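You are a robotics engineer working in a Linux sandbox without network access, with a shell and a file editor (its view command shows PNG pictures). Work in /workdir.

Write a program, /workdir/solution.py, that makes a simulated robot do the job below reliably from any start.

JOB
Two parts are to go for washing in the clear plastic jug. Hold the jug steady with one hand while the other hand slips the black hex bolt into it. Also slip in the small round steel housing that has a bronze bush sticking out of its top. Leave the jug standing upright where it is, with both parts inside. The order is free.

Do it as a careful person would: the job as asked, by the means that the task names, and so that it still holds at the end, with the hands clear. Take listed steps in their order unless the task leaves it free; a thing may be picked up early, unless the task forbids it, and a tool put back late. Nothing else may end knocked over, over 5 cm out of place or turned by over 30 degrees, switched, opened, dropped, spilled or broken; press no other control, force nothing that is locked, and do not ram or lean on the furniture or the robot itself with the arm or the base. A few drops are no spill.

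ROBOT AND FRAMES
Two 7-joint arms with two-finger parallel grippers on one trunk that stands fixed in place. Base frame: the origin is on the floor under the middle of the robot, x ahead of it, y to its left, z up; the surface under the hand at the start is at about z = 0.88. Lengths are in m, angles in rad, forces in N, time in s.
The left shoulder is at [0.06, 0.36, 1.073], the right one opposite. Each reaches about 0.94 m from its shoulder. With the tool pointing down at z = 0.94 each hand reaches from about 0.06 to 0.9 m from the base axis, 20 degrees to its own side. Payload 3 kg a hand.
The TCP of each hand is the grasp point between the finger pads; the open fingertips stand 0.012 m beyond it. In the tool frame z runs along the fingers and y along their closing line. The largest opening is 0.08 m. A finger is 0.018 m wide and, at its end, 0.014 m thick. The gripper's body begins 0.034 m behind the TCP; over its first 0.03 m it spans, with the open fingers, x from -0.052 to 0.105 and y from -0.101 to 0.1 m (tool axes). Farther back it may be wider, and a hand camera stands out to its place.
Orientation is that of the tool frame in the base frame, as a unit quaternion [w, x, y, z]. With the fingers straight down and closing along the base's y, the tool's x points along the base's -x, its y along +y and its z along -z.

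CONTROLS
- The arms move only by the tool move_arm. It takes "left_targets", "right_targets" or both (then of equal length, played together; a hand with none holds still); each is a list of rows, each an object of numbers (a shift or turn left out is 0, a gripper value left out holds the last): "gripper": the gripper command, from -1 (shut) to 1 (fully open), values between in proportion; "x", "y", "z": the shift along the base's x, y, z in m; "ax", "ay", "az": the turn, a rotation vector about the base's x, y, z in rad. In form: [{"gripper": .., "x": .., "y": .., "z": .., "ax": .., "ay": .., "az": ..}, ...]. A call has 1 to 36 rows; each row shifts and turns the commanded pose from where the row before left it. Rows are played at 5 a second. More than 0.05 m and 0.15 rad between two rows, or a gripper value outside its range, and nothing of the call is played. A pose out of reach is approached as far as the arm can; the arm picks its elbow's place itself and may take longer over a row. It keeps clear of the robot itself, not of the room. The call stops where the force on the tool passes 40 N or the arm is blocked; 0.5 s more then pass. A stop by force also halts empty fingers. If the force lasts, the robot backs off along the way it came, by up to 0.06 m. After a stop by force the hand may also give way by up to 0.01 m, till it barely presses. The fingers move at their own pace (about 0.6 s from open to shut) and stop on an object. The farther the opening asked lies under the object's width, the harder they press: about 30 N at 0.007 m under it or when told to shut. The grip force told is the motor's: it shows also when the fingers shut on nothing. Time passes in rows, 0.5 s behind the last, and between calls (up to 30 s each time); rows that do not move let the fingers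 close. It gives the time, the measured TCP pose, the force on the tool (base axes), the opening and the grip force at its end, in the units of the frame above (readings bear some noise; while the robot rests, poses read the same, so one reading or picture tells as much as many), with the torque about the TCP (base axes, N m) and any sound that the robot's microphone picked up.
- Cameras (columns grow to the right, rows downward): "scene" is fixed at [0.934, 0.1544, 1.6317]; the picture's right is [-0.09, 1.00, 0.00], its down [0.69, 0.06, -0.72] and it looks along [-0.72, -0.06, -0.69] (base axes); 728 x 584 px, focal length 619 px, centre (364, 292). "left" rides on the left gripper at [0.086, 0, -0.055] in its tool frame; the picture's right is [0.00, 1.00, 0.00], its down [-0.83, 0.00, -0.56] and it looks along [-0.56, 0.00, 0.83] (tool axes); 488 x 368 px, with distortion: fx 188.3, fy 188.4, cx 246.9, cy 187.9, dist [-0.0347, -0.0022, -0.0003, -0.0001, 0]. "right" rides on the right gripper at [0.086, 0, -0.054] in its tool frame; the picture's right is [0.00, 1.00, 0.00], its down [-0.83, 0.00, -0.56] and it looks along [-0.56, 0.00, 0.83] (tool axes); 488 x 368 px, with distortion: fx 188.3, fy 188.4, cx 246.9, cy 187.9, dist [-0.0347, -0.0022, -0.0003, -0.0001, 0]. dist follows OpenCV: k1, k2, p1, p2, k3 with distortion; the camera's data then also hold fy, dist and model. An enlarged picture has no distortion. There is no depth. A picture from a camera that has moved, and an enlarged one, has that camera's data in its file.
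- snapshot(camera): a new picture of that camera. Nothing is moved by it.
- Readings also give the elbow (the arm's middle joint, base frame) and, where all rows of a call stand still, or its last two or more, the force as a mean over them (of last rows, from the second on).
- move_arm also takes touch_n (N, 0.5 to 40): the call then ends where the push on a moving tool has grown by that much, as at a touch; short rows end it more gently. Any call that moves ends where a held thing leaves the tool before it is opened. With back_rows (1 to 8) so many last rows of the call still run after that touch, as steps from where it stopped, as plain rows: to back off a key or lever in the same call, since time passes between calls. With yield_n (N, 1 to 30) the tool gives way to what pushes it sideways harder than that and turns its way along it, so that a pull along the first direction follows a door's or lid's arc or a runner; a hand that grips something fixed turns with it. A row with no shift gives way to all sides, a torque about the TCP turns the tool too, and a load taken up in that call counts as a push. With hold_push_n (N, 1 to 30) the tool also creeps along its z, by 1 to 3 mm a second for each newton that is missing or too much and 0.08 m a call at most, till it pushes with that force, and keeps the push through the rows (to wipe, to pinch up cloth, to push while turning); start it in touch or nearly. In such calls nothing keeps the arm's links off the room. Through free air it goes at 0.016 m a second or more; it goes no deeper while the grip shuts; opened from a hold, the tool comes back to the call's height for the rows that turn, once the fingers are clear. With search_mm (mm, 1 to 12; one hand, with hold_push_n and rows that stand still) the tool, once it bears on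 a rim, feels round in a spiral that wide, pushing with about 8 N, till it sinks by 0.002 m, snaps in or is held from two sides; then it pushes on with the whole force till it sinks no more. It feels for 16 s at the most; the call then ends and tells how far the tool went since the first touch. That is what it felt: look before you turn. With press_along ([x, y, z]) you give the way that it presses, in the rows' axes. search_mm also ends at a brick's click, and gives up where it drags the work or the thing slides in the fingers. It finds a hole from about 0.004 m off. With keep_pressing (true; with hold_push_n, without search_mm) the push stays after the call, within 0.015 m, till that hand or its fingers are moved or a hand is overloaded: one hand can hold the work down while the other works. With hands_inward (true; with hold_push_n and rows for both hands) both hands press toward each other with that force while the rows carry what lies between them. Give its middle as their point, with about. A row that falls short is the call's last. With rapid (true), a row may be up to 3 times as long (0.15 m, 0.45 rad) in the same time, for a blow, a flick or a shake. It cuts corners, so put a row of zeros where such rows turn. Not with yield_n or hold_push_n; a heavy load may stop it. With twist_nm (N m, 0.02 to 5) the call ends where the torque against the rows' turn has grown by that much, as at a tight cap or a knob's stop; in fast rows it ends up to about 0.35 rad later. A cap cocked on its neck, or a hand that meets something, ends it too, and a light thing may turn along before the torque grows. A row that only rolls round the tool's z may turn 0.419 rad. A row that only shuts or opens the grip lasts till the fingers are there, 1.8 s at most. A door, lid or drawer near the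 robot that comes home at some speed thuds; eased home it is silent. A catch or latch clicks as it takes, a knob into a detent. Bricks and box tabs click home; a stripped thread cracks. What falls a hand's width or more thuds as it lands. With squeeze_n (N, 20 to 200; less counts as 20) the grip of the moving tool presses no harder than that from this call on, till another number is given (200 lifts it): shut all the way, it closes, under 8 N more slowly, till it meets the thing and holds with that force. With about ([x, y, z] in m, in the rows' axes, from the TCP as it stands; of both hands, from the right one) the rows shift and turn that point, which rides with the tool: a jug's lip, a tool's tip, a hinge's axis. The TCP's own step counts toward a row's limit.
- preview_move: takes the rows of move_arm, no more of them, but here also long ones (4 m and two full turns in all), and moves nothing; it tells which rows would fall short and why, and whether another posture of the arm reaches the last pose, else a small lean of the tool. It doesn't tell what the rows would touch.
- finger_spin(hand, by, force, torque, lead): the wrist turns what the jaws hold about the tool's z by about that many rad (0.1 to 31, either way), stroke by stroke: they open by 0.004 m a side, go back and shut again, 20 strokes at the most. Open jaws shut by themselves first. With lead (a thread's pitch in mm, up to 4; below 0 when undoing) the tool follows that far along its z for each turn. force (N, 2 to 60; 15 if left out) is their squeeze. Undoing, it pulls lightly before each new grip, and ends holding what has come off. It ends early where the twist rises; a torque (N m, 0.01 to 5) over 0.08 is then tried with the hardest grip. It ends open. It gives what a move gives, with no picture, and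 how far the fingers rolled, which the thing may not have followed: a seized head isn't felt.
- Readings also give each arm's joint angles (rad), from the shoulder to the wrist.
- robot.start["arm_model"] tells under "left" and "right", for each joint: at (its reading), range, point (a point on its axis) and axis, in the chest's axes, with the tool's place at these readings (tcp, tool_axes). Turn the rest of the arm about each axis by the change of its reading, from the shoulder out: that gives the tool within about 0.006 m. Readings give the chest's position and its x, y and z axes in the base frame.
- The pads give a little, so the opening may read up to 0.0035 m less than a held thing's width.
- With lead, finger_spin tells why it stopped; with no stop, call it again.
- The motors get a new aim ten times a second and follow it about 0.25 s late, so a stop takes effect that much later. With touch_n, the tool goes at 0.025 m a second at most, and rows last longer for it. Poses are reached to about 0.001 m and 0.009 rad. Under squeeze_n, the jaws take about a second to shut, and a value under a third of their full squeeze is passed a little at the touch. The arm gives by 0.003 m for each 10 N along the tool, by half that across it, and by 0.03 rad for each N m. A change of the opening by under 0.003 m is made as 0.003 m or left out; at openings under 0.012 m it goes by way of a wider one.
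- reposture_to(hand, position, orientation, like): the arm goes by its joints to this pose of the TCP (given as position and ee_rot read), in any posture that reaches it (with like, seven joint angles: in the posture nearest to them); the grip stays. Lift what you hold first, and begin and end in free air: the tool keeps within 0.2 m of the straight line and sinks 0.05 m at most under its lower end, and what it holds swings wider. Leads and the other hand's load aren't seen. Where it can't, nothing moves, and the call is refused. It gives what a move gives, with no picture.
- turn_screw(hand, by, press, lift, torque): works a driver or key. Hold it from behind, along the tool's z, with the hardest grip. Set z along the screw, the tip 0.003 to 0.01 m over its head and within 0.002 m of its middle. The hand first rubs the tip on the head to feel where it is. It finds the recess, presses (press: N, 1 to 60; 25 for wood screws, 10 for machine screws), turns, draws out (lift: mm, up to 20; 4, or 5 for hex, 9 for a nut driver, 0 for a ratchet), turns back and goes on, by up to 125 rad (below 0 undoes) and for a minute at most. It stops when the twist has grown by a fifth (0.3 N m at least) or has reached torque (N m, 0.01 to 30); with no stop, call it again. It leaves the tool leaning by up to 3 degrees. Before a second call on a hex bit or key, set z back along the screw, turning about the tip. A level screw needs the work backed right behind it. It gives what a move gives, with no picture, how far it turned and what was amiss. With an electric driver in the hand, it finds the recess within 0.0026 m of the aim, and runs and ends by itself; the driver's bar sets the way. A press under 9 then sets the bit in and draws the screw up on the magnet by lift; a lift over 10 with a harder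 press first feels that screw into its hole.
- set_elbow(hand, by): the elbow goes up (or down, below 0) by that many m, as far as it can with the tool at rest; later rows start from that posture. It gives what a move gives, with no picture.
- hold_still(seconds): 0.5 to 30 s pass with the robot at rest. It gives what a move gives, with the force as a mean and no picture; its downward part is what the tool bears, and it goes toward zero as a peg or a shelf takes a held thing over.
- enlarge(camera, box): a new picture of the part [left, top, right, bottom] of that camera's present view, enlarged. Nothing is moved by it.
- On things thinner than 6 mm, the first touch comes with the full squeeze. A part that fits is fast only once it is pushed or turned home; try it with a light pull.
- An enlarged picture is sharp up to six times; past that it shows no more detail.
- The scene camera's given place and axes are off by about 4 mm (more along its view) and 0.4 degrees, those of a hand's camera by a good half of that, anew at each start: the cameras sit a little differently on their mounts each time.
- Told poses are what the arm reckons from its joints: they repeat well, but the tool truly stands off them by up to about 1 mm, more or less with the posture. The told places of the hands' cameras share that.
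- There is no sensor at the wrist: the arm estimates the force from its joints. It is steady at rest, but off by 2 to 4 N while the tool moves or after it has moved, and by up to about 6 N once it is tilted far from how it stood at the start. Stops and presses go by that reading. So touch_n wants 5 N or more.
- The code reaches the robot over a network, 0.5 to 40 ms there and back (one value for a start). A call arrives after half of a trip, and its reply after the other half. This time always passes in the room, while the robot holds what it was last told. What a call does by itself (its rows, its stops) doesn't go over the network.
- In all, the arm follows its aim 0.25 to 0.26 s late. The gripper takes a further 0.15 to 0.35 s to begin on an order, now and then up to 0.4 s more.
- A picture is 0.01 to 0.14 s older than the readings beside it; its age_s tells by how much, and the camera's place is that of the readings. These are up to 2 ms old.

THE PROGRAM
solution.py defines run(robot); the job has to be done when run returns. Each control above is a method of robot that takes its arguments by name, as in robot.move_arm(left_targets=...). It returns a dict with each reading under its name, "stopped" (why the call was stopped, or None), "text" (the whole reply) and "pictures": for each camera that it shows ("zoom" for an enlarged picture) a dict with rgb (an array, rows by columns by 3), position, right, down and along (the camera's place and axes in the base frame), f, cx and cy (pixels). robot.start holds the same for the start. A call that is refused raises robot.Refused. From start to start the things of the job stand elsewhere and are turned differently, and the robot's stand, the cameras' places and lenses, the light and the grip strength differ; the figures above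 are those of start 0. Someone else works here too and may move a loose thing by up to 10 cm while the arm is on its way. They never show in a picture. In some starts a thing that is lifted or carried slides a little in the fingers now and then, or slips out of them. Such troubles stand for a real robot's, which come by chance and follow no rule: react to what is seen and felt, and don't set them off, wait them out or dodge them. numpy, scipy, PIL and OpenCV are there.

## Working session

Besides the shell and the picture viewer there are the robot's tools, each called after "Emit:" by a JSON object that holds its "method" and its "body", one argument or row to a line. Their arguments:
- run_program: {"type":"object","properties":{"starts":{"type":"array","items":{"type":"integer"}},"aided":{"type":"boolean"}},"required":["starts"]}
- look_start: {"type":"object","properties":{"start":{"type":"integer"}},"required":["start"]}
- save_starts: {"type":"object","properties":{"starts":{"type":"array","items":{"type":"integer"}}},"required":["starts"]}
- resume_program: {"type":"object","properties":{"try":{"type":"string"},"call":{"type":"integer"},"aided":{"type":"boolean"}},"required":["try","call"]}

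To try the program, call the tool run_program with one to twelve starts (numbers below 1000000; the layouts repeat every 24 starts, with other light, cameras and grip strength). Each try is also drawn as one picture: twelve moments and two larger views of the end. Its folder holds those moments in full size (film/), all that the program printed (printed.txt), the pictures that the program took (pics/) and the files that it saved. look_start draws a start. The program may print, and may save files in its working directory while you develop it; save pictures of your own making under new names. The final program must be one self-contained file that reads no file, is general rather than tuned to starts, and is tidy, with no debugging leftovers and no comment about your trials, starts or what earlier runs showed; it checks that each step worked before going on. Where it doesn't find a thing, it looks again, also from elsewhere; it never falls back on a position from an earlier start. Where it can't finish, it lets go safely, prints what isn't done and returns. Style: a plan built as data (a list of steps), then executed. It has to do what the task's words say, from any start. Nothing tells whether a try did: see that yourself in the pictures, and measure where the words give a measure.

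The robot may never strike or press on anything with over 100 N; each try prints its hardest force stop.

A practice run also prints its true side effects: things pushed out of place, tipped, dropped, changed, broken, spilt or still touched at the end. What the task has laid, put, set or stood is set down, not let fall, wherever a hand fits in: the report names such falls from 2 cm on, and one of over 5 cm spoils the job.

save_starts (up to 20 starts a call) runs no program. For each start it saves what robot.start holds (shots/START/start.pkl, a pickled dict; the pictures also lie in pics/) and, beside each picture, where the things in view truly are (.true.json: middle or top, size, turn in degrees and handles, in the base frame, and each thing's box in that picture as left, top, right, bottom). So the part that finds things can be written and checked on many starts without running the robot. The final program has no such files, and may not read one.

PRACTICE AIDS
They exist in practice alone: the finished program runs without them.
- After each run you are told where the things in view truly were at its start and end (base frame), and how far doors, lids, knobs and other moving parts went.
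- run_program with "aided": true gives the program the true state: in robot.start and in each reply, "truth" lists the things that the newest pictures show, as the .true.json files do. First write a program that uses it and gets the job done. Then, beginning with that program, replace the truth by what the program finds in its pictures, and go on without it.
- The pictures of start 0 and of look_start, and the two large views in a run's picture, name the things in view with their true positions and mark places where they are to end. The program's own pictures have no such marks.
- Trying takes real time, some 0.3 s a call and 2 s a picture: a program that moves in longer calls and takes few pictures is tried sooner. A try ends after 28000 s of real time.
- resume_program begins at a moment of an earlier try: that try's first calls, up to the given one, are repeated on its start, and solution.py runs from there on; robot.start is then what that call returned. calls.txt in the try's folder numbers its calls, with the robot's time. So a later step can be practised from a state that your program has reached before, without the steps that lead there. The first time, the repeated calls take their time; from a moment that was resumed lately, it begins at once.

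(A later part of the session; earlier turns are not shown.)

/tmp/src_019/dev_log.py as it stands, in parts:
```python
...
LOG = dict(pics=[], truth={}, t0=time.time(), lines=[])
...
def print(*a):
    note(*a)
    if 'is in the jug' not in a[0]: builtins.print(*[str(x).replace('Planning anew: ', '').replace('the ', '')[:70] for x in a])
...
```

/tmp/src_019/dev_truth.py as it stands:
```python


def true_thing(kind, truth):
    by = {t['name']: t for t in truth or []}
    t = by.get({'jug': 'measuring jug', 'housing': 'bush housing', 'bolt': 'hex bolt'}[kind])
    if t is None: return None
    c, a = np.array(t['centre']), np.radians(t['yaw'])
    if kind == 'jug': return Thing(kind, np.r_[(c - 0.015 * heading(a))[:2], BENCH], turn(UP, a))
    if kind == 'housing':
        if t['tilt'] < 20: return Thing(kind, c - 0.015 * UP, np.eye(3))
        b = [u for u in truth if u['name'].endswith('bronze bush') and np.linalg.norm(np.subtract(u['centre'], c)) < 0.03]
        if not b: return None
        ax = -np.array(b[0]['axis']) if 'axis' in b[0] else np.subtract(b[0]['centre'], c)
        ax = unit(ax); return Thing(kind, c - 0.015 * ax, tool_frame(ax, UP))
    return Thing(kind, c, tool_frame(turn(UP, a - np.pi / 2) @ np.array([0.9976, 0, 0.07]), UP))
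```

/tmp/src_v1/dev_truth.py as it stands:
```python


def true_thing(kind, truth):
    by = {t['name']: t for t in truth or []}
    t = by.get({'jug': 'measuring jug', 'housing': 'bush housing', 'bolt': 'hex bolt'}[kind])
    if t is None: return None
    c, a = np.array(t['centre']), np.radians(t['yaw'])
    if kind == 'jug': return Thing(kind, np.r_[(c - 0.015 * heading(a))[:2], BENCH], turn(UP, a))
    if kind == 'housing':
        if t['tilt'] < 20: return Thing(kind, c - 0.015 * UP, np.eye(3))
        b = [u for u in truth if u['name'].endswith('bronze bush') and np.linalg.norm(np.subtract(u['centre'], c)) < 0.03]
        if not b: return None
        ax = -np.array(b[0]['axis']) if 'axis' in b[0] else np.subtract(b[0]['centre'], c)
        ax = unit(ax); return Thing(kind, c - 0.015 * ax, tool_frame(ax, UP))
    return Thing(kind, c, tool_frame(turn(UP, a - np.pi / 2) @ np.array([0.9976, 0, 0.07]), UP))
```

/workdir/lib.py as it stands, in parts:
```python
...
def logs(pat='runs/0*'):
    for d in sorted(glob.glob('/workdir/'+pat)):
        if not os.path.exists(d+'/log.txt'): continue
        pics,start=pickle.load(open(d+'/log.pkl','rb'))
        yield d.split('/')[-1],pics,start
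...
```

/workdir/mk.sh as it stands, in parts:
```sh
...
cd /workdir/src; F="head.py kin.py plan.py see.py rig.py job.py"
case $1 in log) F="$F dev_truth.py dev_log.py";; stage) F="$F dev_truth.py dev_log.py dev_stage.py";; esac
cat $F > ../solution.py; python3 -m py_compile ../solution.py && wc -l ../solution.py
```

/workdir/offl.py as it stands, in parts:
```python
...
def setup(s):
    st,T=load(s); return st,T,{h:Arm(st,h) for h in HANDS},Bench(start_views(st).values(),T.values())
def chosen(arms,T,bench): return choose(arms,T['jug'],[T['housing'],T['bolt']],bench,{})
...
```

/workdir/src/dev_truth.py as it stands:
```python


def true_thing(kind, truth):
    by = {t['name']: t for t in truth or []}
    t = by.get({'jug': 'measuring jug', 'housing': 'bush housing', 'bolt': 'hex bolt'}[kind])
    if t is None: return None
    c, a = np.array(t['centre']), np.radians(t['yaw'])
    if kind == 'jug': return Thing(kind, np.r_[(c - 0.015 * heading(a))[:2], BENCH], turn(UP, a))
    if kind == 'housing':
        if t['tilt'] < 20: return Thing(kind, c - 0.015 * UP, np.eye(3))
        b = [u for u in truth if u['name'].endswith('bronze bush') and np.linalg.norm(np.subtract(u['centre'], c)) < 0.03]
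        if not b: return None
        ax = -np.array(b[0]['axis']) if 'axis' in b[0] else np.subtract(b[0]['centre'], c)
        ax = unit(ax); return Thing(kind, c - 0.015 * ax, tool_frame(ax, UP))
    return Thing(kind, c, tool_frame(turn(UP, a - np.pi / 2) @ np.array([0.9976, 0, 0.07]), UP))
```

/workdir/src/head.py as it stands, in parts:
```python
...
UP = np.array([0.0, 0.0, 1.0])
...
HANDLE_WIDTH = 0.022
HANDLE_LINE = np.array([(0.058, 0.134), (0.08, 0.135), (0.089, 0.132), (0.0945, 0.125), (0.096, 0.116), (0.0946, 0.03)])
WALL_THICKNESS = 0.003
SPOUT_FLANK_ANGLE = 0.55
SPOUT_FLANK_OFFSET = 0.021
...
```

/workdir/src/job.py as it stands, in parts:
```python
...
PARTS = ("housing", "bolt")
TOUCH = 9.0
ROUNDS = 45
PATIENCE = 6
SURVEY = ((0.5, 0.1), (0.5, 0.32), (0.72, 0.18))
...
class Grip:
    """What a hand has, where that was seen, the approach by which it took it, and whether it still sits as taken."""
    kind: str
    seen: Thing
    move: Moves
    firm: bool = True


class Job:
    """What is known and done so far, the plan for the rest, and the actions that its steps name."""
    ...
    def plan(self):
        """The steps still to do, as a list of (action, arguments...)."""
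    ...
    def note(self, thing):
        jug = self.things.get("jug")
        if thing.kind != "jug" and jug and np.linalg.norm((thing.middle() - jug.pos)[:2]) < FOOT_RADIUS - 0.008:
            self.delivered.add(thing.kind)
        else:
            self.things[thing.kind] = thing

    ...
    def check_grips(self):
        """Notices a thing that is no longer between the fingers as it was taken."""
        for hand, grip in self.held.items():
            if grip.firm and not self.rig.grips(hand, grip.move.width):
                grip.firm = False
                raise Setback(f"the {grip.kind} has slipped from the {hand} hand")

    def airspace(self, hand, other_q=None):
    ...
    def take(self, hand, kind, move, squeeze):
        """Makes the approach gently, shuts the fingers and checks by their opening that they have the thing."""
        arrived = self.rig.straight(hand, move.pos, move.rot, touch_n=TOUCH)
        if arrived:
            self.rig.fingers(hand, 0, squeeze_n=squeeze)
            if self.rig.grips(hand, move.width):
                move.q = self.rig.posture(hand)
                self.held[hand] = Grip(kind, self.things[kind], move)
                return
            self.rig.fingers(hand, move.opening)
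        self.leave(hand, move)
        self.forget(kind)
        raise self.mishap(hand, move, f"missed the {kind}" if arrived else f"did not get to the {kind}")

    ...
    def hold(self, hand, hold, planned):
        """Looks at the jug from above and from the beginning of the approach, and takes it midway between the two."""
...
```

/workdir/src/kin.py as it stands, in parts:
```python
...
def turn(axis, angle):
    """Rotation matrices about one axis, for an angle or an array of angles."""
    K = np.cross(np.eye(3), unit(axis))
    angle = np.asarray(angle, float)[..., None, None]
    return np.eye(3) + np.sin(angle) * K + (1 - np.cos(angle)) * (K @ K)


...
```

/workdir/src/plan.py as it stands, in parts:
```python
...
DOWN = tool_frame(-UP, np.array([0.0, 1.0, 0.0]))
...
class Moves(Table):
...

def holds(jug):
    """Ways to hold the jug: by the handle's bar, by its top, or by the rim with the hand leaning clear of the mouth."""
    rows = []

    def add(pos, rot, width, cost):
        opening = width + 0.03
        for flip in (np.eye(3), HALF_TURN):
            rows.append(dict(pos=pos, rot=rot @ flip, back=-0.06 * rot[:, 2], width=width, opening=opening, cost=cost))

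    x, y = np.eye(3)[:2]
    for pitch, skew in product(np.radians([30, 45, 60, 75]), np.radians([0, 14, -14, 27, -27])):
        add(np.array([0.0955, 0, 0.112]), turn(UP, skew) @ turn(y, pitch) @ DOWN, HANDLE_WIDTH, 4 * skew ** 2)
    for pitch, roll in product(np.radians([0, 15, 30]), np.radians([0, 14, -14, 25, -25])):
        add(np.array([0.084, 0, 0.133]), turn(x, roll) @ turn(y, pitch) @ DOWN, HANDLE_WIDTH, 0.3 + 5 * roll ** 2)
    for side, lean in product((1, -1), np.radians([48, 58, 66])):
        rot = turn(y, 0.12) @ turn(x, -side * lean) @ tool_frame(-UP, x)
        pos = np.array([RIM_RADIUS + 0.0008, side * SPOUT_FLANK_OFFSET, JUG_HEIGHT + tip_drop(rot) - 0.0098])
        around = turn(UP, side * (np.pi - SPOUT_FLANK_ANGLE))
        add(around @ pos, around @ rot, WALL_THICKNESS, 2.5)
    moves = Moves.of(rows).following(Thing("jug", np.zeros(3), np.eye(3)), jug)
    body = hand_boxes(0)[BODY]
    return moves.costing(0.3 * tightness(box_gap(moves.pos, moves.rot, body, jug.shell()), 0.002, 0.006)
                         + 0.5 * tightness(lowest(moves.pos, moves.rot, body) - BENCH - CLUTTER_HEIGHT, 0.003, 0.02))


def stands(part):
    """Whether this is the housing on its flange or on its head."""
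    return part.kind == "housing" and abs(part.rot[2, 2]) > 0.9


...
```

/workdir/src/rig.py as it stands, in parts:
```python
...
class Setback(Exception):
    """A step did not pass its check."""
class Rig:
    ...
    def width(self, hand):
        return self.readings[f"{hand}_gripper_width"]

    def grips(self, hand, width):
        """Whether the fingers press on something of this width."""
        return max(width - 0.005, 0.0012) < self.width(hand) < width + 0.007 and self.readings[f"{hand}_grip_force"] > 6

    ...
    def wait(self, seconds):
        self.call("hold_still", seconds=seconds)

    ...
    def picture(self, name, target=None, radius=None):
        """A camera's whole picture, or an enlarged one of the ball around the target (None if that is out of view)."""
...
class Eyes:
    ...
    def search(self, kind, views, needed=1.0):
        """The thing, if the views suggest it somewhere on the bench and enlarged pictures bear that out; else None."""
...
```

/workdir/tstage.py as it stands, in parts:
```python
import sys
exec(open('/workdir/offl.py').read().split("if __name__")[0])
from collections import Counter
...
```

Emit:
{"method": "resume_program", "body": {
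  "try": "027_start139",
  "call": 55,
  "aided": true
}}

```text
start 139: the program ran to its end; ended at 237 s after 18 calls; force stops 0; side effects: jug was pushed out of place; housing is still touched; jug is still touched; picture: runs/033_start139/film.png
truly, at the start (base frame, m): measuring jug middle [0.501, -0.093, 0.952], turned 124.0 degrees; hex bolt middle [0.662, 0.052, 0.888], turned 89.0 degrees; bush housing middle [0.457, 0.086, 0.895], turned 152.0 degrees; lock washer middle [0.617, 0.184, 0.883], turned 178.0 degrees; lock washer middle [0.617, 0.212, 0.883], turned 147.0 degrees; lock washer middle [0.614, 0.153, 0.883], turned -142.0 degrees; lock washer middle [0.614, 0.119, 0.883], turned 75.0 degrees; left bronze bush middle [0.457, 0.086, 0.913], slid to 0.0 (shut 0.0, open 0.016); lock washer middle [0.614, 0.087, 0.883], turned 22.0 degrees; lock washer middle [0.612, 0.058, 0.883], turned -35.0 degrees; scouring sponge middle [0.65, -0.275, 0.896]; long shaft key middle [0.624, 0.398, 0.893], turned 89.0 degrees; back-up plate middle [0.772, 0.289, 0.887], turned 90.0 degrees; oil brush middle [0.52, -0.362, 0.884], turned -98.0 degrees; retaining ring middle [0.796, 0.096, 0.881], turned 90.0 degrees
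truly, at the end (base frame, m): measuring jug middle [0.447, -0.101, 0.954], turned 85.0 degrees; hex bolt middle [0.662, 0.052, 0.888], turned 89.0 degrees; bush housing middle [0.707, -0.114, 1.084], turned 28.0 degrees; left bronze bush middle [0.707, -0.114, 1.102], slid to 0.0 (shut 0.0, open 0.016); lock washer middle [0.612, 0.058, 0.883], turned -35.0 degrees; lock washer middle [0.614, 0.087, 0.883], turned 22.0 degrees; lock washer middle [0.614, 0.119, 0.883], turned 75.0 degrees; lock washer middle [0.614, 0.153, 0.883], turned -142.0 degrees; scouring sponge middle [0.65, -0.275, 0.896]; lock washer middle [0.617, 0.184, 0.883], turned 178.0 degrees; lock washer middle [0.617, 0.212, 0.883], turned 147.0 degrees; retaining ring middle [0.796, 0.096, 0.881], turned 90.0 degrees; oil brush middle [0.52, -0.362, 0.884], turned -98.0 degrees; red shop rag middle [0.682, -0.447, 0.883], its own corners [[0.755, -0.536, 0.883], [0.77, -0.379, 0.883], [0.614, -0.361, 0.886], [0.598, -0.517, 0.883]], 100% lying open; check scale middle [0.963, -0.38, 0.914], turned 90.0 degrees; retaining ring middle [0.989, 0.096, 0.881], turned 90.0 degrees
truly, parts that move: left bronze bush slides from 0 (shut) to 16 (open) mm: 0 at the start, 0 to 0 on the way, 0 at the end
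113 [([0.501, -0.092, 0.953], 122.0, 0)] [0.4597, -0.0237, 0.9916] 0.0221 17.7 [-0.9, 0.4, 3.7] [0.03, 0.27, 0.03]
128 [([0.499, -0.092, 0.953], 121.0, 0)] [0.4592, -0.0238, 0.9916] 0.0221 16.9 [-0.7, -1.0, 2.3] [0.08, 0.4, 0.08]
144 [([0.497, -0.094, 0.953], 119.0, 0)] [0.4597, -0.0242, 0.9914] 0.022 17.2 [-0.3, -1.7, 1.7] [0.12, 0.1, 0.11]
159 [([0.494, -0.095, 0.953], 116.0, 0)] [0.46, -0.024, 0.9913] 0.0218 16.3 [-0.3, 0.1, 2.4] [-0.1, 0.27, -0.05]
175 [([0.486, -0.098, 0.953], 111.0, 0)] [0.4593, -0.0242, 0.9912] 0.0212 16.9 [0.3, -1.6, 1.0] [0.06, -0.09, 0.22]
190 [([0.472, -0.101, 0.953], 101.0, 0)] [0.4598, -0.0242, 0.9911] 0.0196 16.4 [0.4, -0.9, 1.9] [-0.05, 0.16, 0.11]
206 [([0.45, -0.101, 0.954], 87.0, 1)] [0.4597, -0.0237, 0.9917] 0.0164 16.1 [2.1, -1.1, 1.6] [-0.09, 0.08, 0.25]
221 [([0.447, -0.101, 0.954], 85.0, 2)] [0.4589, -0.0232, 0.9922] 0.0161 17.2 [-0.7, 0.1, 2.9] [-0.1, 0.15, -0.05]
237 [([0.447, -0.101, 0.954], 85.0, 2)] [0.4601, -0.0235, 0.9916] 0.0161 17.0 [-0.8, 0.3, 3.2] [-0.03, -0.09, 0.22]
```

```bash
cd /workdir && cat > solution.py <<'E'
def show(robot, tag):
    r = robot.snapshot(camera="left")
    j = [(t["centre"], t["yaw"], t["tilt"]) for t in r.get("truth") or [] if t["name"] == "measuring jug"]
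    return j
def run(robot):
    robot.move_arm(left_targets=[{"z": -0.0015}, {}])
    for i in range(6):
        r = robot.hold_still(seconds=0.5 if i == 0 else 30)
        print(round(r['t']), show(robot, ''), r["left_position"], r["left_gripper_width"], r["left_grip_force"], r["left_force"], r["left_wrist_torque"])
E
```

```text
(no output)
```

Emit:
{"method": "resume_program", "body": {
  "try": "027_start139",
  "call": 55,
  "aided": true
}}

```text
start 139: the program ran to its end; ended at 266 s after 13 calls; force stops 0; side effects: jug was pushed out of place; housing is still touched; jug is still touched; picture: runs/034_start139/film.png
truly, at the start (base frame, m): measuring jug middle [0.501, -0.093, 0.952], turned 124.0 degrees; hex bolt middle [0.662, 0.052, 0.888], turned 89.0 degrees; bush housing middle [0.457, 0.086, 0.895], turned 152.0 degrees; lock washer middle [0.617, 0.184, 0.883], turned 178.0 degrees; lock washer middle [0.617, 0.212, 0.883], turned 147.0 degrees; lock washer middle [0.614, 0.153, 0.883], turned -142.0 degrees; lock washer middle [0.614, 0.119, 0.883], turned 75.0 degrees; left bronze bush middle [0.457, 0.086, 0.913], slid to 0.0 (shut 0.0, open 0.016); lock washer middle [0.614, 0.087, 0.883], turned 22.0 degrees; lock washer middle [0.612, 0.058, 0.883], turned -35.0 degrees; scouring sponge middle [0.65, -0.275, 0.896]; long shaft key middle [0.624, 0.398, 0.893], turned 89.0 degrees; back-up plate middle [0.772, 0.289, 0.887], turned 90.0 degrees; oil brush middle [0.52, -0.362, 0.884], turned -98.0 degrees; retaining ring middle [0.796, 0.096, 0.881], turned 90.0 degrees
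truly, at the end (base frame, m): measuring jug middle [0.451, -0.102, 0.953], turned 86.0 degrees; hex bolt middle [0.662, 0.052, 0.888], turned 89.0 degrees; bush housing middle [0.707, -0.114, 1.082], turned 32.0 degrees; left bronze bush middle [0.707, -0.113, 1.101], slid to 0.0 (shut 0.0, open 0.016); lock washer middle [0.612, 0.058, 0.883], turned -35.0 degrees; lock washer middle [0.614, 0.087, 0.883], turned 22.0 degrees; lock washer middle [0.614, 0.119, 0.883], turned 75.0 degrees; lock washer middle [0.614, 0.153, 0.883], turned -142.0 degrees; scouring sponge middle [0.65, -0.275, 0.896]; lock washer middle [0.617, 0.184, 0.883], turned 178.0 degrees; lock washer middle [0.617, 0.212, 0.883], turned 147.0 degrees; retaining ring middle [0.796, 0.096, 0.881], turned 90.0 degrees; oil brush middle [0.52, -0.362, 0.884], turned -98.0 degrees; red shop rag middle [0.682, -0.447, 0.883], its own corners [[0.755, -0.536, 0.883], [0.77, -0.379, 0.883], [0.614, -0.361, 0.886], [0.598, -0.517, 0.883]], 100% lying open; check scale middle [0.963, -0.38, 0.914], turned 90.0 degrees; retaining ring middle [0.989, 0.096, 0.881], turned 90.0 degrees
truly, parts that move: left bronze bush slides from 0 (shut) to 16 (open) mm: 0 at the start, 0 to 0 on the way, 0 at the end
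114 [([0.501, -0.092, 0.953], 121.0, 0)] [0.4601, -0.0238, 0.9912] 0.0221 17.3 [-1.4, -0.1, 6.4] [0.16, -0.11, 0.16]
144 [([0.493, -0.095, 0.953], 116.0, 0)] [0.4593, -0.0237, 0.9903] 0.0218 16.9 [-2.0, -0.3, 4.3] [-0.08, 0.25, -0.04]
175 [([0.478, -0.099, 0.953], 106.0, 0)] [0.4591, -0.0241, 0.9901] 0.0206 15.3 [0.2, -2.1, 0.7] [0.08, 0.03, 0.16]
205 [([0.451, -0.102, 0.953], 86.0, 0)] [0.46, -0.0244, 0.9896] 0.0164 16.4 [0.8, -1.4, 0.8] [0.06, 0.15, 0.1]
236 [([0.451, -0.102, 0.953], 86.0, 0)] [0.46, -0.0244, 0.9896] 0.0163 16.9 [0.9, -1.6, 0.7] [0.02, 0.15, 0.11]
266 [([0.451, -0.102, 0.953], 86.0, 0)] [0.4599, -0.0243, 0.9897] 0.0163 16.5 [1.0, -1.5, 0.7] [0.05, 0.1, 0.1]
```

```bash
cd /workdir && cat > solution.py <<'E'
import numpy as np
def show(robot):
    r = robot.snapshot(camera="left")
    return [(t["centre"], t["yaw"], t["tilt"]) for t in r.get("truth") or [] if t["name"] == "measuring jug"]
def watch(robot, tag, n=3):
    out = []
    for i in range(n + 1):
        r = robot.hold_still(seconds=0.5 if i == 0 else 30)
        out.append(f'{show(robot)[0][1]:.0f}/{r["left_gripper_width"]*1000:.1f}')
    print(tag, *out, r["left_grip_force"], show(robot))
def fingers(robot, w, **k): robot.move_arm(left_targets=[{"gripper": w / 0.04 - 1}, {}, {}], **k)
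def run(robot):
    robot.move_arm(left_targets=[{"az": np.radians(-6.5)}, {}])
    fingers(robot, 0, squeeze_n=20); watch(robot, 'skew 7', 4)
    fingers(robot, 0.05); print(show(robot))
    robot.move_arm(left_targets=[{"az": np.radians(-7)}, {}])
    fingers(robot, 0, squeeze_n=20); watch(robot, 'skew 0')
    fingers(robot, 0.05); print(show(robot))
    robot.move_arm(left_targets=[{"az": np.radians(-7)}, {}])
    fingers(robot, 0, squeeze_n=20); watch(robot, 'skew -7')
    fingers(robot, 0.05); print(show(robot))
    robot.move_arm(left_targets=[{"az": np.radians(-7)}, {}])
    fingers(robot, 0, squeeze_n=20); watch(robot, 'skew -14')
E
```

```text
(no output)
```

Emit:
{"method": "resume_program", "body": {
  "try": "027_start139",
  "call": 53,
  "aided": true
}}

```text
start 139: the program ran to its end; ended at 526 s after 52 calls; force stops 0; side effects: housing is still touched; jug is still touched; picture: runs/035_start139/film.png
truly, at the start (base frame, m): measuring jug middle [0.501, -0.093, 0.952], turned 124.0 degrees; hex bolt middle [0.662, 0.052, 0.888], turned 89.0 degrees; bush housing middle [0.457, 0.086, 0.895], turned 152.0 degrees; lock washer middle [0.617, 0.184, 0.883], turned 178.0 degrees; lock washer middle [0.617, 0.212, 0.883], turned 147.0 degrees; lock washer middle [0.614, 0.153, 0.883], turned -142.0 degrees; lock washer middle [0.614, 0.119, 0.883], turned 75.0 degrees; left bronze bush middle [0.457, 0.086, 0.913], slid to 0.0 (shut 0.0, open 0.016); lock washer middle [0.614, 0.087, 0.883], turned 22.0 degrees; lock washer middle [0.612, 0.058, 0.883], turned -35.0 degrees; scouring sponge middle [0.65, -0.275, 0.896]; long shaft key middle [0.624, 0.398, 0.893], turned 89.0 degrees; back-up plate middle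 [0.772, 0.289, 0.887], turned 90.0 degrees; oil brush middle [0.52, -0.362, 0.884], turned -98.0 degrees; retaining ring middle [0.796, 0.096, 0.881], turned 90.0 degrees
truly, at the end (base frame, m): measuring jug middle [0.501, -0.092, 0.953], turned 122.0 degrees; hex bolt middle [0.662, 0.052, 0.888], turned 89.0 degrees; bush housing middle [0.75, -0.118, 0.924], turned 28.0 degrees; left bronze bush middle [0.75, -0.118, 0.943], slid to 0.0 (shut 0.0, open 0.016); scouring sponge middle [0.65, -0.275, 0.896]; lock washer middle [0.612, 0.058, 0.883], turned -35.0 degrees; lock washer middle [0.614, 0.087, 0.883], turned 22.0 degrees; retaining ring middle [0.796, 0.096, 0.881], turned 90.0 degrees; lock washer middle [0.614, 0.119, 0.883], turned 75.0 degrees; lock washer middle [0.614, 0.153, 0.883], turned -142.0 degrees; lock washer middle [0.617, 0.184, 0.883], turned 178.0 degrees; lock washer middle [0.617, 0.212, 0.883], turned 147.0 degrees; retaining ring middle [0.989, 0.096, 0.881], turned 90.0 degrees; check scale middle [0.963, -0.38, 0.914], turned 90.0 degrees; red shop rag middle [0.682, -0.447, 0.883], its own corners [[0.755, -0.536, 0.883], [0.77, -0.379, 0.883], [0.614, -0.361, 0.886], [0.598, -0.517, 0.883]], 100% lying open; oil brush middle [0.52, -0.362, 0.884], turned -98.0 degrees
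truly, parts that move: left bronze bush slides from 0 (shut) to 16 (open) mm: 0 at the start, 0 to 0 on the way, 0 at the end
skew 7 122/22.2 122/22.2 122/22.2 122/22.2 122/22.2 17.2 [([0.501, -0.092, 0.953], 122.0, 0)]
[([0.501, -0.092, 0.952], 122.0, 0)]
skew 0 122/22.0 122/22.0 122/22.0 122/22.0 19.9 [([0.501, -0.092, 0.953], 122.0, 0)]
[([0.501, -0.092, 0.952], 122.0, 0)]
skew -7 122/22.2 122/22.2 122/22.2 121/22.2 17.1 [([0.501, -0.092, 0.952], 121.0, 0)]
[([0.501, -0.092, 0.952], 121.0, 0)]
skew -14 122/22.2 122/22.2 122/22.2 122/22.2 17.6 [([0.501, -0.092, 0.953], 122.0, 0)]
```

```bash
cd /workdir && cp good_024.txt solution.py && ls *.py && cat offl.py && ls shots | tr '\n' ' ' && grep -ln "choose(" *.py
```

```text
e1.py
e2.py
e3.py
e4.py
e5.py
e6.py
geo.py
holdstat.py
lib.py
mont.py
offl.py
solution.py
tab.py
tbolt.py
tbolt2.py
tcarry.py
tclose.py
tk.py
tstage.py
tstart.py
import pickle,time,json,sys
if 'View' not in globals(): exec(open('/workdir/lib.py').read())
def true_things(th):
    o={}
    for t in th:
        if t['name']=='measuring jug':
            a=np.radians(t['yaw']); c=np.array(t['centre'])-0.015*heading(a); c[2]=BENCH; o['jug']=Thing('jug',c,turn(UP,a))
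        if t['name']=='bush housing': o['housing']=Thing('housing',np.array(t['centre'])-0.015*UP,np.eye(3))
        if t['name']=='hex bolt':
            ax=turn(UP,np.radians(t['yaw']-90))@np.array([0.9976,0,0.07]); o['bolt']=Thing('bolt',np.array(t['centre']),tool_frame(ax,UP))
    return o
def load(s):
    st=pickle.load(open(f'/workdir/shots/{s}/start.pkl','rb')); th=[]
    for c in ['scene','left','right']: th+=json.load(open(f'/workdir/shots/{s}/pics/000_{c}.true.json'))['things']
    return st,true_things(th)
def describe(arms,T,res):
    if res is None: return 'NONE'
    hand,hold,er=res; j=T['jug']
    s=f"{hand} w{hold.width:.3f} c{hold.cost:.1f}"
    for e in er: s+=f" | {e.kind} g{e.pick.group} early{int(e.early)} c{e.cost:.1f} pc{e.pick.cost:.1f}"
    return s
def setup(s):
    st,T=load(s); return st,T,{h:Arm(st,h) for h in HANDS},Bench(start_views(st).values(),T.values())
def chosen(arms,T,bench): return choose(arms,T['jug'],[T['housing'],T['bolt']],bench,{})
if __name__=='__main__':
    for s in map(int,sys.argv[1:]):
        st,T,arms,bench=setup(s); t=time.time()
        print(s,describe(arms,T,chosen(arms,T,bench)),f'{time.time()-t:.0f}s',flush=True)
0 1 10 11 12 13 14 15 16 17 18 19 2 20 21 22 23 24 25 26 27 28 29 3 30 31 32 33 34 35 36 37 38 39 4 5 6 7 8 9 offl.py
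solution.py
```

```bash
cd /workdir && cat lib.py && cat > tskew.py <<'E'
exec(open('/workdir/offl.py').read().split("if __name__")[0])
import re
src = open('/workdir/src/plan.py').read()
fn = src[src.index('def holds(jug)'):src.index('def stands(part)')]
variants = {
 'old': fn,
 'tight': fn.replace('[0, 14, -14, 27, -27]', '[0, 7, -7]').replace('[0, 14, -14, 25, -25]', '[0, 7, -7]'),
}
def kind(T, hold):
    j = T['jug']; p = (hold.pos - j.pos) @ j.rot; z = hold.rot[:, 2] @ j.rot; y = hold.rot[:, 1] @ j.rot
    k = 'rim' if hold.width < 0.01 else 'top' if p[2] > 0.125 else 'bar'
    return f'{k}{np.degrees(np.arccos(min(1, abs(y[1])))):.0f}'
for s in map(int, sys.argv[1:]):
    st, T, arms, bench = setup(s); out = []
    for name, code in variants.items():
        exec(code); res = chosen(arms, T, bench)
        out.append('NONE' if res is None else f"{res[0][0]} {kind(T, res[1])} tot {res[1].cost + sum(e.cost for e in res[2]):.1f} n{len(res[2])} early{''.join(str(int(e.early)) for e in res[2])}")
    print(s, ' || '.join(out), flush=True)
E
(OMP_NUM_THREADS=1 python3 tskew.py $(seq 0 11) > a.txt & OMP_NUM_THREADS=1 python3 tskew.py $(seq 12 23) > b.txt; wait); cat a.txt b.txt
```

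```text
import sys; sys.path.insert(0,"/workdir")
import pickle,glob,json,sys,time,os
exec(''.join(open(f'/workdir/src/{n}.py').read() for n in ('head','kin','plan','see')))
exec(open('/workdir/src/dev_truth.py').read().split('def find(')[0])
def logs(pat='runs/0*'):
    for d in sorted(glob.glob('/workdir/'+pat)):
        if not os.path.exists(d+'/log.txt'): continue
        pics,start=pickle.load(open(d+'/log.pkl','rb'))
        yield d.split('/')[-1],pics,start
def pic(e):
    return dict(e['data'],rgb=cv2.imdecode(e['png'],1))
def sheet(ims,cols,w,out='/tmp/z.png',labels=None):
    h=int(w*0.755); M=np.zeros((h*((len(ims)+cols-1)//cols),w*cols,3),np.uint8)
    for i,im in enumerate(ims):
        if im.ndim==2: im=np.dstack([im]*3)
        k=min(w/im.shape[1],h/im.shape[0]); r=cv2.resize(np.clip(im,0,255).astype(np.uint8),None,fx=k,fy=k,interpolation=cv2.INTER_AREA)[:h,:w].copy()
        if labels: cv2.putText(r,str(labels[i]),(2,11),0,0.38,(255,255,0),1)
        M[(i//cols)*h:(i//cols)*h+r.shape[0],(i%cols)*w:(i%cols)*w+r.shape[1]]=r
    cv2.imwrite(out,M[...,::-1])
def hidden_for(arms,q,pose,width,held,camera):
    out=[]; sphere=unit(np.array([v for v in product((-1,0,1),repeat=3) if any(v)]))
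    for h in HANDS:
        arm=arms[h]; pos,rot=pose[h]; n=arm.arm_balls-3
        out+=[c+r*sphere for c,r in zip(arm.balls(q[h])[:n+(0 if camera==h else 3)],arm.radius)]
        boxes=hand_boxes(width[h])+np.array([[-0.003],[0.003]])
        out+=[box_points([b],0.02)@rot.T+pos for b in (boxes[[0,5,6,7,8]] if camera==h else boxes)]
        if h in held and held[h][0]!='jug': out.append(1.1*carried(held[h][0],held[h][1]['load'])@rot.T+pos)
    return out
def shrunk(e):
    p=pic(e); kind=e['tag'].split()[-1]; t=true_thing(kind,e['truth']) if kind in ('bolt','housing') and e['name']=='zoom' else None
    if t is None: return p
    k=min(1,project(p,t.pos)[1]/p['f']*1000/0.8)
    return dict(p,rgb=cv2.resize(p['rgb'],None,fx=k,fy=k,interpolation=cv2.INTER_AREA),f=p['f']*k,cx=p['cx']*k,cy=p['cy']*k)
def view_of(e,arms): return View(shrunk(e),hidden_for(arms,e['q'],e['pose'],e['width'],e['held'],e['camera']))
def start_views(st):
    arms={h:Arm(st,h) for h in HANDS}; q={h:np.array(st[h+'_joint angles']) for h in HANDS}; pose={h:(np.array(st[h+'_position']),from_quat(st[h+'_ee_rot'])) for h in HANDS}
    return {c:View(p,hidden_for(arms,q,pose,{h:0.08 for h in HANDS},{},c)) for c,p in st['pictures'].items()}
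def err(a,b):
    ax=0 if a.kind=='jug' else 2
    return 1000*np.linalg.norm((a.pos-b.pos)[:2]),np.degrees(np.arccos(np.clip(a.rot[:,ax]@b.rot[:,ax],-1,1)))
def draw(view,t,im=None,col=(0,255,0)):
    im=(view.camera['rgb']*(0.5+0.5*view.clear[...,None])*1.5).clip(0,255).astype(np.uint8) if im is None else im
    P,w=trace(MARKS[t.kind],STACKS[t.kind],((view.camera['position']-t.pos)@t.rot)[None]); px=project(view.camera,t.place(P[0]))[0]
    for (u,v),ww,c in zip(px,w[0],MARKS[t.kind].cue):
        if ww>0.1 and c==EDGE and abs(u)+abs(v)<9999: cv2.circle(im,(int(u),int(v)),int(im.shape[0]>300),col,-1)
    return im
0 l bar0 tot 2.5 n2 early00 || l bar0 tot 2.5 n2 early00
1 r bar14 tot 6.0 n2 early00 || r bar7 tot 5.9 n2 early00
2 l bar0 tot 5.4 n2 early01 || l bar7 tot 5.3 n2 early01
3 r rim59 tot 7.9 n2 early00 || r rim59 tot 7.9 n2 early00
4 r bar0 tot 2.9 n2 early00 || r bar0 tot 2.9 n2 early00
5 r bar14 tot 2.1 n2 early00 || r bar7 tot 1.8 n2 early00
6 r top25 tot 7.5 n2 early00 || l rim59 tot 14.7 n2 early11
7 l bar0 tot 8.3 n2 early11 || l bar0 tot 8.3 n2 early11
8 r rim59 tot 6.8 n2 early00 || r rim59 tot 6.8 n2 early00
9 r bar0 tot 5.8 n2 early00 || r bar7 tot 5.8 n2 early00
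10 r bar14 tot 6.1 n2 early00 || l bar7 tot 5.4 n2 early00
11 r rim59 tot 6.5 n2 early00 || r rim59 tot 6.5 n2 early00
12 l bar0 tot 8.9 n2 early11 || l bar7 tot 8.7 n2 early11
13 l bar0 tot 8.5 n2 early11 || l bar7 tot 8.4 n2 early11
14 l bar0 tot 4.8 n2 early01 || l bar0 tot 4.8 n2 early01
15 l bar14 tot 6.5 n2 early01 || r rim59 tot 6.8 n2 early00
16 r top14 tot 6.0 n2 early00 || r rim59 tot 12.4 n2 early10
17 r bar14 tot 3.3 n2 early00 || r bar7 tot 3.5 n2 early00
18 l bar0 tot 8.8 n2 early11 || l bar0 tot 8.8 n2 early11
19 l bar14 tot 6.8 n2 early10 || l bar0 tot 6.8 n2 early10
20 r bar27 tot 3.1 n2 early00 || r bar7 tot 3.5 n2 early00
21 r rim59 tot 6.4 n2 early00 || r rim59 tot 6.4 n2 early00
22 r bar14 tot 5.4 n2 early01 || r bar7 tot 5.4 n2 early01
23 l rim59 tot 13.9 n2 early11 || l rim59 tot 13.9 n2 early11
```

```bash
cd /workdir && cat > twidth.py <<'E'
exec(open('/workdir/lib.py').read())
import re
for name, pics, start in logs():
    L = open(f'/workdir/runs/{name}/log.txt').read().split('\n')
    takes = [(int(re.search(r'c(\d+)\]', l)[1]), l.split()[3] if 'take' == l.split()[2] else '', L[i + 1:i + 6]) for i, l in enumerate(L) if re.search(r'take \w+ jug', l) and re.search(r'c(\d+)\]', l)]
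    out = []
    for k, (n, hand, nxt) in enumerate(takes):
        w = [float(x.split()[1]) for x in nxt if x.strip().startswith('width')]
        end = takes[k + 1][0] if k + 1 < len(takes) else 1e9
        ws = [e['width'][hand] for e in pics if n < e['n'] < end and e['held'].get(hand, [''])[0] == 'jug']
        if w and ws: out.append(f'{1000*w[0]:.1f}:{1000*(min(ws)-w[0]):+.1f}/{1000*(max(ws)-w[0]):+.1f}')
    if out: print(name, *out, end=' ; ')
E
python3 twidth.py; cat src/dev_stage.py
```

```text
012_start0 22.3:+0.0/+0.0 ; 012_start1 21.8:+0.0/+0.0 ; 012_start2 22.1:+0.0/+0.0 22.4:-0.3/+0.0 ; 012_start3 3.0:+0.0/+0.0 ; 012_start4 22.0:+0.0/+0.0 ; 012_start5 22.2:+0.0/+0.0 ; 013_start1 22.1:+0.0/+0.0 ; 013_start10 21.8:+0.0/+0.0 ; 013_start11 20.9:-0.3/-0.2 21.1:+0.0/+0.0 21.2:-0.1/+0.0 ; 013_start23 3.1:+0.0/+0.0 2.7:+0.0/+0.0 ; 013_start6 22.0:-0.1/-0.1 ; 013_start8 3.1:+0.0/+0.0 ; 013_start9 21.9:+0.0/+0.0 ; 014_start24 22.0:+0.0/+0.0 ; 014_start25 22.0:+0.0/+0.0 ; 015_start26 21.5:+0.0/+0.0 21.7:+0.0/+0.0 ; 015_start27 3.1:+0.0/+0.0 ; 015_start28 21.8:+0.0/+0.0 ; 015_start29 22.2:+0.0/+0.0 ; 015_start30 22.5:-0.4/-0.2 ; 015_start31 21.9:+0.0/+0.0 21.9:+0.0/+0.0 ; 015_start32 3.1:+0.0/+0.0 ; 015_start33 21.9:+0.0/+0.0 ; 016_start34 22.1:+0.0/+0.0 ; 016_start35 21.2:+0.0/+0.0 21.2:+0.0/+0.0 ; 016_start36 22.0:+0.0/+0.0 22.0:+0.0/+0.0 ; 016_start37 21.9:+0.0/+0.0 ; 016_start38 21.8:+0.0/+0.0 21.8:+0.0/+0.0 ; 016_start39 22.1:+0.0/+0.0 3.0:+0.0/+0.0 ; 016_start40 22.1:-0.1/+0.0 ; 016_start41 22.2:+0.0/+0.0 ; 016_start42 21.3:-0.7/-0.3 21.3:+0.0/+0.0 ; 016_start43 21.4:-0.6/-0.3 ; 016_start47 2.9:+0.0/+0.0 3.2:+0.0/+0.0 ; 017_start37 20.3:-0.4/-0.2 21.3:+0.0/+0.0 ; 017_start44 21.1:-0.3/-0.1 ; 017_start45 3.0:+0.0/+0.0 ; 017_start46 21.6:+0.0/+0.0 21.6:+0.0/+0.0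 ; 017_start48 22.0:+0.0/+0.0 ; 017_start49 22.3:+0.0/+0.0 ; 017_start50 22.1:+0.0/+0.0 22.1:+0.0/+0.0 ; 017_start51 3.0:+0.0/+0.0 ; 018_start24 22.0:+0.0/+0.0 ; 018_start34 22.1:+0.0/+0.0 ; 018_start38 21.8:+0.0/+0.0 21.8:+0.0/+0.0 ; 018_start47 2.9:+0.0/+0.0 2.9:+0.0/+0.0 ; 018_start49 22.3:-0.3/+0.0 ; 018_start51 3.0:+0.0/+0.0 ; 020_start24 22.0:+0.0/+0.0 22.0:+0.0/+0.0 ; 020_start34 22.1:+0.0/+0.0 ; 020_start38 22.2:+0.0/+0.0 22.2:+0.0/+0.0 ; 020_start47 3.2:+0.0/+0.0 2.9:+0.0/+0.0 ; 020_start49 22.0:+0.0/+0.0 ; 020_start51 22.4:-0.3/+0.0 ; 023_start109 22.3:+0.0/+0.0 21.3:+0.0/+0.0 22.2:+0.0/+0.0 22.1:+0.0/+0.0 ; 023_start118 22.0:+0.0/+0.0 22.2:+0.0/+0.0 ; 023_start123 3.2:+0.0/+0.0 ; 025_start126 22.0:+0.0/+0.0 ; 025_start142 22.2:+0.0/+0.0 22.2:+0.0/+0.0 ; 028_start139 22.2:+0.0/+0.0 ; 028_start147 3.0:+0.0/+0.0 ; 

def stage_once(job, target):
    """lay the housing over so that its axis has this z"""
    part, jug = job.things['housing'], job.things['jug']
    hand = 'left' if part.pos[1] > jug.pos[1] else 'right'; arm = job.arms[hand]; y = np.eye(3)[1]
    P = fitted(arm, picks(part, np.vstack([jug.shell(), job.things['bolt'].shell()]), job.bench), jug)
    best = None
    for p in P.first(400):
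        for d in np.radians(np.arange(-100, 101, 4)):
            R = p.rot @ turn(y, d)
            if abs(np.arccos(np.clip((R @ p.load[:3, 2])[2], -1, 1)) - target) > 0.05: continue
            pts = carried('housing', p.load) @ R.T; pos = np.r_[max(p.pos[0], job.bench.edge + 0.08), p.pos[1], BENCH + 0.003 - pts[:, 2].min()]
            short = max(BENCH + 0.014 - lowest(pos, R, hand_boxes(0.08)[BODY]), BENCH + 0.002 - lowest(pos, R, hand_boxes(0.08)), 0)
            if short > 0.02: continue
            pos = pos + UP * short
            q = p.q; ok = True
            for k in (0.25, 0.5, 0.75, 1):
                q, met = arm.follow(pos + UP * 0.03, p.rot @ turn(y, d * k), q); ok &= bool(met)
            if ok and np.isfinite(arm.strain(q)) and job.airspace(hand).gap(q[None])[0] > -0.06 and jug_gap(jug, arm.balls(q), arm.radius) > 0.02:
                best = (p, pos, R); break
        if best: break
    if not best: builtins.print('no staging', target); return False
    p, pos, R = best
    job.stand_by(OTHER[hand], p); job.pick(hand, p, part)
    job.rig.straight(hand, pos + UP * 0.03, R); job.rig.straight(hand, pos, R, touch_n=9); job.rig.fingers(hand, 0.08); del job.held[hand]
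    job.rig.straight(hand, pos - 0.05 * R[:, 2] + 0.07 * UP, R); job.forget('housing'); job.stand_by(hand); job.find(['housing'])
    builtins.print('staged', job.things['housing'].pos.round(3), job.things['housing'].rot[:, 2].round(2))
    return True
_plan = Job.plan
def plan(self):
    LOG['job'] = self
    if len(self.things) == 3 and not LOG.get('staged'):
        LOG['staged'] = True
        if stage_once(self, 1.5) and FLIP(self): stage_once(self, 2.95)
    return _plan(self)
Job.plan = plan
FLIP = lambda job: int(job.things['jug'].pos[0] * 1e5) % 2 == 0
```

```bash
cd /workdir && python3 - <<'E'
import re
def sub(f, a, b):
    s = open(f).read(); assert s.count(a) == 1, (f, a); open(f, 'w').write(s.replace(a, b))
sub('src/plan.py', '''    """Ways to hold the jug: by the handle's bar, by its top, or by the rim with the hand leaning clear of the mouth."""
''', '''    """Ways to hold the jug: by the handle's bar, by its top, or by the rim with the hand leaning clear of the mouth.

    The handle is a flat strap. Jaws that meet it askew twist the jug round, so they stay nearly square to it.
    """
''')
sub('src/plan.py', '''    for pitch, skew in product(np.radians([30, 45, 60, 75]), np.radians([0, 14, -14, 27, -27])):
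        add(np.array([0.0955, 0, 0.112]), turn(UP, skew) @ turn(y, pitch) @ DOWN, HANDLE_WIDTH, 4 * skew ** 2)
    for pitch, roll in product(np.radians([0, 15, 30]), np.radians([0, 14, -14, 25, -25])):
        add(np.array([0.084, 0, 0.133]), turn(x, roll) @ turn(y, pitch) @ DOWN, HANDLE_WIDTH, 0.3 + 5 * roll ** 2)
''', '''    for pitch, skew in product(np.radians([30, 45, 60, 75]), np.radians([0, 6, -6])):
        add(np.array([0.0955, 0, 0.112]), turn(UP, skew) @ turn(y, pitch) @ DOWN, HANDLE_WIDTH, 25 * skew ** 2)
    strap = turn(y, HANDLE_TOP_SLOPE) @ x
    for pitch, roll in product(np.radians([0, 15, 30]), np.radians([0, 14, -14, 25, -25])):
        add(np.array([0.084, 0, 0.133]), turn(strap, roll) @ turn(y, pitch) @ DOWN, HANDLE_WIDTH, 0.3 + 8 * roll ** 2)
''')
sub('src/head.py', '''WALL_THICKNESS = 0.003
''', '''HANDLE_TOP_SLOPE = 0.32
WALL_THICKNESS = 0.003
''')
sub('src/job.py', '''TOUCH = 9.0
''', '''TOUCH = 9.0
STRAP_PLAY = 0.0006
''')
sub('src/job.py', '''    """What a hand has, where that was seen, the approach by which it took it, and whether it still sits as taken."""
    kind: str
    seen: Thing
    move: Moves
''', '''    """What a hand has, where that was seen, the approach, the opening at first, and whether it still sits as taken."""
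    kind: str
    seen: Thing
    move: Moves
    width: float
''')
sub('src/job.py', '''        """Notices a thing that is no longer between the fingers as it was taken."""
        for hand, grip in self.held.items():
            if grip.firm and not self.rig.grips(hand, grip.move.width):
                grip.firm = False
                raise Setback(f"the {grip.kind} has slipped from the {hand} hand")
''', '''        """Notices a thing that is no longer between the fingers as it was taken; a twisting handle lets them close."""
        for hand, grip in self.held.items():
            twisting = grip.move.width == HANDLE_WIDTH and self.rig.width(hand) < grip.width - STRAP_PLAY
            if grip.firm and (twisting or not self.rig.grips(hand, grip.move.width)):
                grip.firm = False
                raise Setback(f"the {grip.kind} has slipped in the {hand} hand")
''')
sub('src/job.py', "Grip(kind, self.things[kind], move)", "Grip(kind, self.things[kind], move, self.rig.width(hand))")
E
grep -n "^def turn" -A6 src/kin.py; grep -n "class Table" -A32 src/kin.py
cat > src/dev_stage2.py <<'E'


_holds, _hold = holds, Job.hold
def holds(jug):
    m = _holds(jug)
    if LOG.get('twisted'): return m
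    z = m.rot[:, :, 2] @ jug.rot; bar = ((m.pos - jug.pos)[:, 2] < 0.12) & (np.abs(z[:, 1]) > 0.02)
    m = m[bar]; z = z[bar]
    R = turn(UP, -np.sign(z[:, 1]) * np.radians(13))
    m.rot = R @ m.rot; m.back = -0.06 * m.rot[:, :, 2]
    return m
def hold(self, *a):
    _hold(self, *a)
    if not LOG.get('twisted'):
        LOG['twisted'] = True; hand = a[0]
        for _ in range(12):
            self.rig.wait(12); self.rig.picture(hand); note('staged wait', self.rig.width(hand))
            if self.rig.width(hand) < self.held[hand].width - STRAP_PLAY: break
Job.hold = hold
E
sed -i 's|stage) F=|stage2) F="$F dev_truth.py dev_log.py dev_stage2.py";; stage) F=|' mk.sh && ./mk.sh stage2
```

```text
13:def turn(axis, angle):
14-    """Rotation matrices about one axis, for an angle or an array of angles."""
15-    K = np.cross(np.eye(3), unit(axis))
16-    angle = np.asarray(angle, float)[..., None, None]
17-    return np.eye(3) + np.sin(angle) * K + (1 - np.cos(angle)) * (K @ K)
18-
19-
109:class Table:
110-    """Named arrays of equal length."""
111-
112-    def __init__(self, **columns):
113-        self.__dict__.update(columns)
114-
115-    @classmethod
116-    def of(cls, rows):
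117-        return cls(**{name: np.array([row[name] for row in rows]) for name in rows[0]})
118-
119-    @classmethod
120-    def joined(cls, tables):
121-        return cls(**{name: np.concatenate([vars(t)[name] for t in tables]) for name in vars(tables[0])})
122-
123-    def __getitem__(self, index):
124-        return type(self)(**{name: column[index] for name, column in vars(self).items()})
125-
126-
127-@dataclass
128-class Thing:
129-    """A rigid thing: its kind, and its own frame in the base frame."""
130-    kind: str
131-    pos: np.ndarray
132-    rot: np.ndarray
133-
134-    def place(self, points):
135-        return points @ self.rot.T + self.pos
136-
137-    def shell(self):
138-        return self.place(SHELLS[self.kind])
139-
140-    def middle(self):
141-        return self.place(UP * MIDDLES[self.kind])
1891 ../solution.py
```

Emit:
{"method": "run_program", "body": {
  "starts": [139,137],
  "aided": true
}}

```text
start 139: the program ran to its end; ended at 325 s after 131 calls; force stops 0; side effects: none; picture: runs/036_start139/film.png
truly, at the start (base frame, m): measuring jug middle [0.501, -0.093, 0.952], turned 124.0 degrees; hex bolt middle [0.662, 0.052, 0.888], turned 89.0 degrees; bush housing middle [0.457, 0.086, 0.895], turned 152.0 degrees; lock washer middle [0.617, 0.184, 0.883], turned 178.0 degrees; lock washer middle [0.617, 0.212, 0.883], turned 147.0 degrees; lock washer middle [0.614, 0.153, 0.883], turned -142.0 degrees; lock washer middle [0.614, 0.119, 0.883], turned 75.0 degrees; left bronze bush middle [0.457, 0.086, 0.913], slid to 0.0 (shut 0.0, open 0.016); lock washer middle [0.614, 0.087, 0.883], turned 22.0 degrees; lock washer middle [0.612, 0.058, 0.883], turned -35.0 degrees; scouring sponge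 middle [0.65, -0.275, 0.896]; long shaft key middle [0.624, 0.398, 0.893], turned 89.0 degrees; back-up plate middle [0.772, 0.289, 0.887], turned 90.0 degrees; oil brush middle [0.52, -0.362, 0.884], turned -98.0 degrees; retaining ring middle [0.796, 0.096, 0.881], turned 90.0 degrees
truly, at the end (base frame, m): measuring jug middle [0.498, -0.094, 0.952], turned 121.0 degrees; hex bolt middle [0.506, -0.07, 0.906], turned -128.0 degrees; bush housing middle [0.515, -0.103, 0.899], turned 143.0 degrees; oil brush middle [0.52, -0.362, 0.884], turned -98.0 degrees; lock washer middle [0.614, 0.153, 0.883], turned -142.0 degrees; lock washer middle [0.614, 0.119, 0.883], turned 75.0 degrees; lock washer middle [0.617, 0.184, 0.883], turned 178.0 degrees; lock washer middle [0.617, 0.212, 0.883], turned 147.0 degrees; lock washer middle [0.614, 0.087, 0.883], turned 22.0 degrees; lock washer middle [0.612, 0.058, 0.883], turned -35.0 degrees; oil pot middle [0.51, -0.54, 0.917], turned 90.0 degrees; scouring sponge middle [0.65, -0.275, 0.896]; retaining ring middle [0.796, 0.096, 0.881], turned 90.0 degrees; back-up plate middle [0.772, 0.289, 0.887], turned 90.0 degrees; left bronze bush middle [0.515, -0.103, 0.917], slid to 0.0 (shut 0.0, open 0.016); red shop rag middle [0.682, -0.447, 0.883], its own corners [[0.755, -0.536, 0.883], [0.77, -0.379, 0.883], [0.614, -0.361, 0.886], [0.598, -0.517, 0.883]], 100% lying open
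truly, parts that move: left bronze bush slides from 0 (shut) to 16 (open) mm: 0 at the start, 0 to 0 on the way, 0 at the end
right hand does not see housing in its place.
housing has slipped in left hand.
cpu 77 real 637 MB 461 finished True

start 137: the program ran to its end; ended at 262 s after 94 calls; force stops 0; side effects: none; picture: runs/036_start137/film.png
truly, at the start (base frame, m): measuring jug middle [0.636, -0.086, 0.952], turned -175.0 degrees; hex bolt middle [0.662, 0.102, 0.888], turned 89.0 degrees; bush housing middle [0.65, 0.042, 0.895], turned -176.0 degrees; scouring sponge middle [0.65, -0.225, 0.896]; oil brush middle [0.52, -0.312, 0.884], turned -98.0 degrees; red shop rag middle [0.682, -0.397, 0.883], its own corners [[0.754, -0.486, 0.883], [0.77, -0.329, 0.883], [0.614, -0.311, 0.886], [0.598, -0.467, 0.883]], 100% lying open
truly, at the end (base frame, m): measuring jug middle [0.636, -0.088, 0.952], turned -176.0 degrees; hex bolt middle [0.651, -0.119, 0.899], turned -89.0 degrees; bush housing middle [0.649, -0.086, 0.899], turned 168.0 degrees; lock washer middle [0.614, 0.137, 0.883], turned 22.0 degrees; lock washer middle [0.614, 0.169, 0.883], turned 75.0 degrees; lock washer middle [0.612, 0.108, 0.883], turned -35.0 degrees; lock washer middle [0.614, 0.203, 0.883], turned -142.0 degrees; oil brush middle [0.52, -0.312, 0.884], turned -98.0 degrees; lock washer middle [0.617, 0.234, 0.883], turned 178.0 degrees; lock washer middle [0.617, 0.262, 0.883], turned 147.0 degrees; scouring sponge middle [0.65, -0.225, 0.896]; retaining ring middle [0.796, 0.146, 0.881], turned 90.0 degrees; left bronze bush middle [0.649, -0.086, 0.917], slid to 0.0 (shut 0.0, open 0.016); oil pot middle [0.51, -0.49, 0.917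], turned 90.0 degrees; back-up plate middle [0.772, 0.339, 0.887], turned 90.0 degrees; red shop rag middle [0.682, -0.397, 0.883], its own corners [[0.754, -0.486, 0.883], [0.77, -0.329, 0.883], [0.614, -0.311, 0.886], [0.598, -0.467, 0.883]], 100% lying open
truly, parts that move: left bronze bush slides from 0 (shut) to 16 (open) mm: 0 at the start, 0 to 0 on the way, 0 at the end
cpu 43 real 399 MB 474 finished True
```

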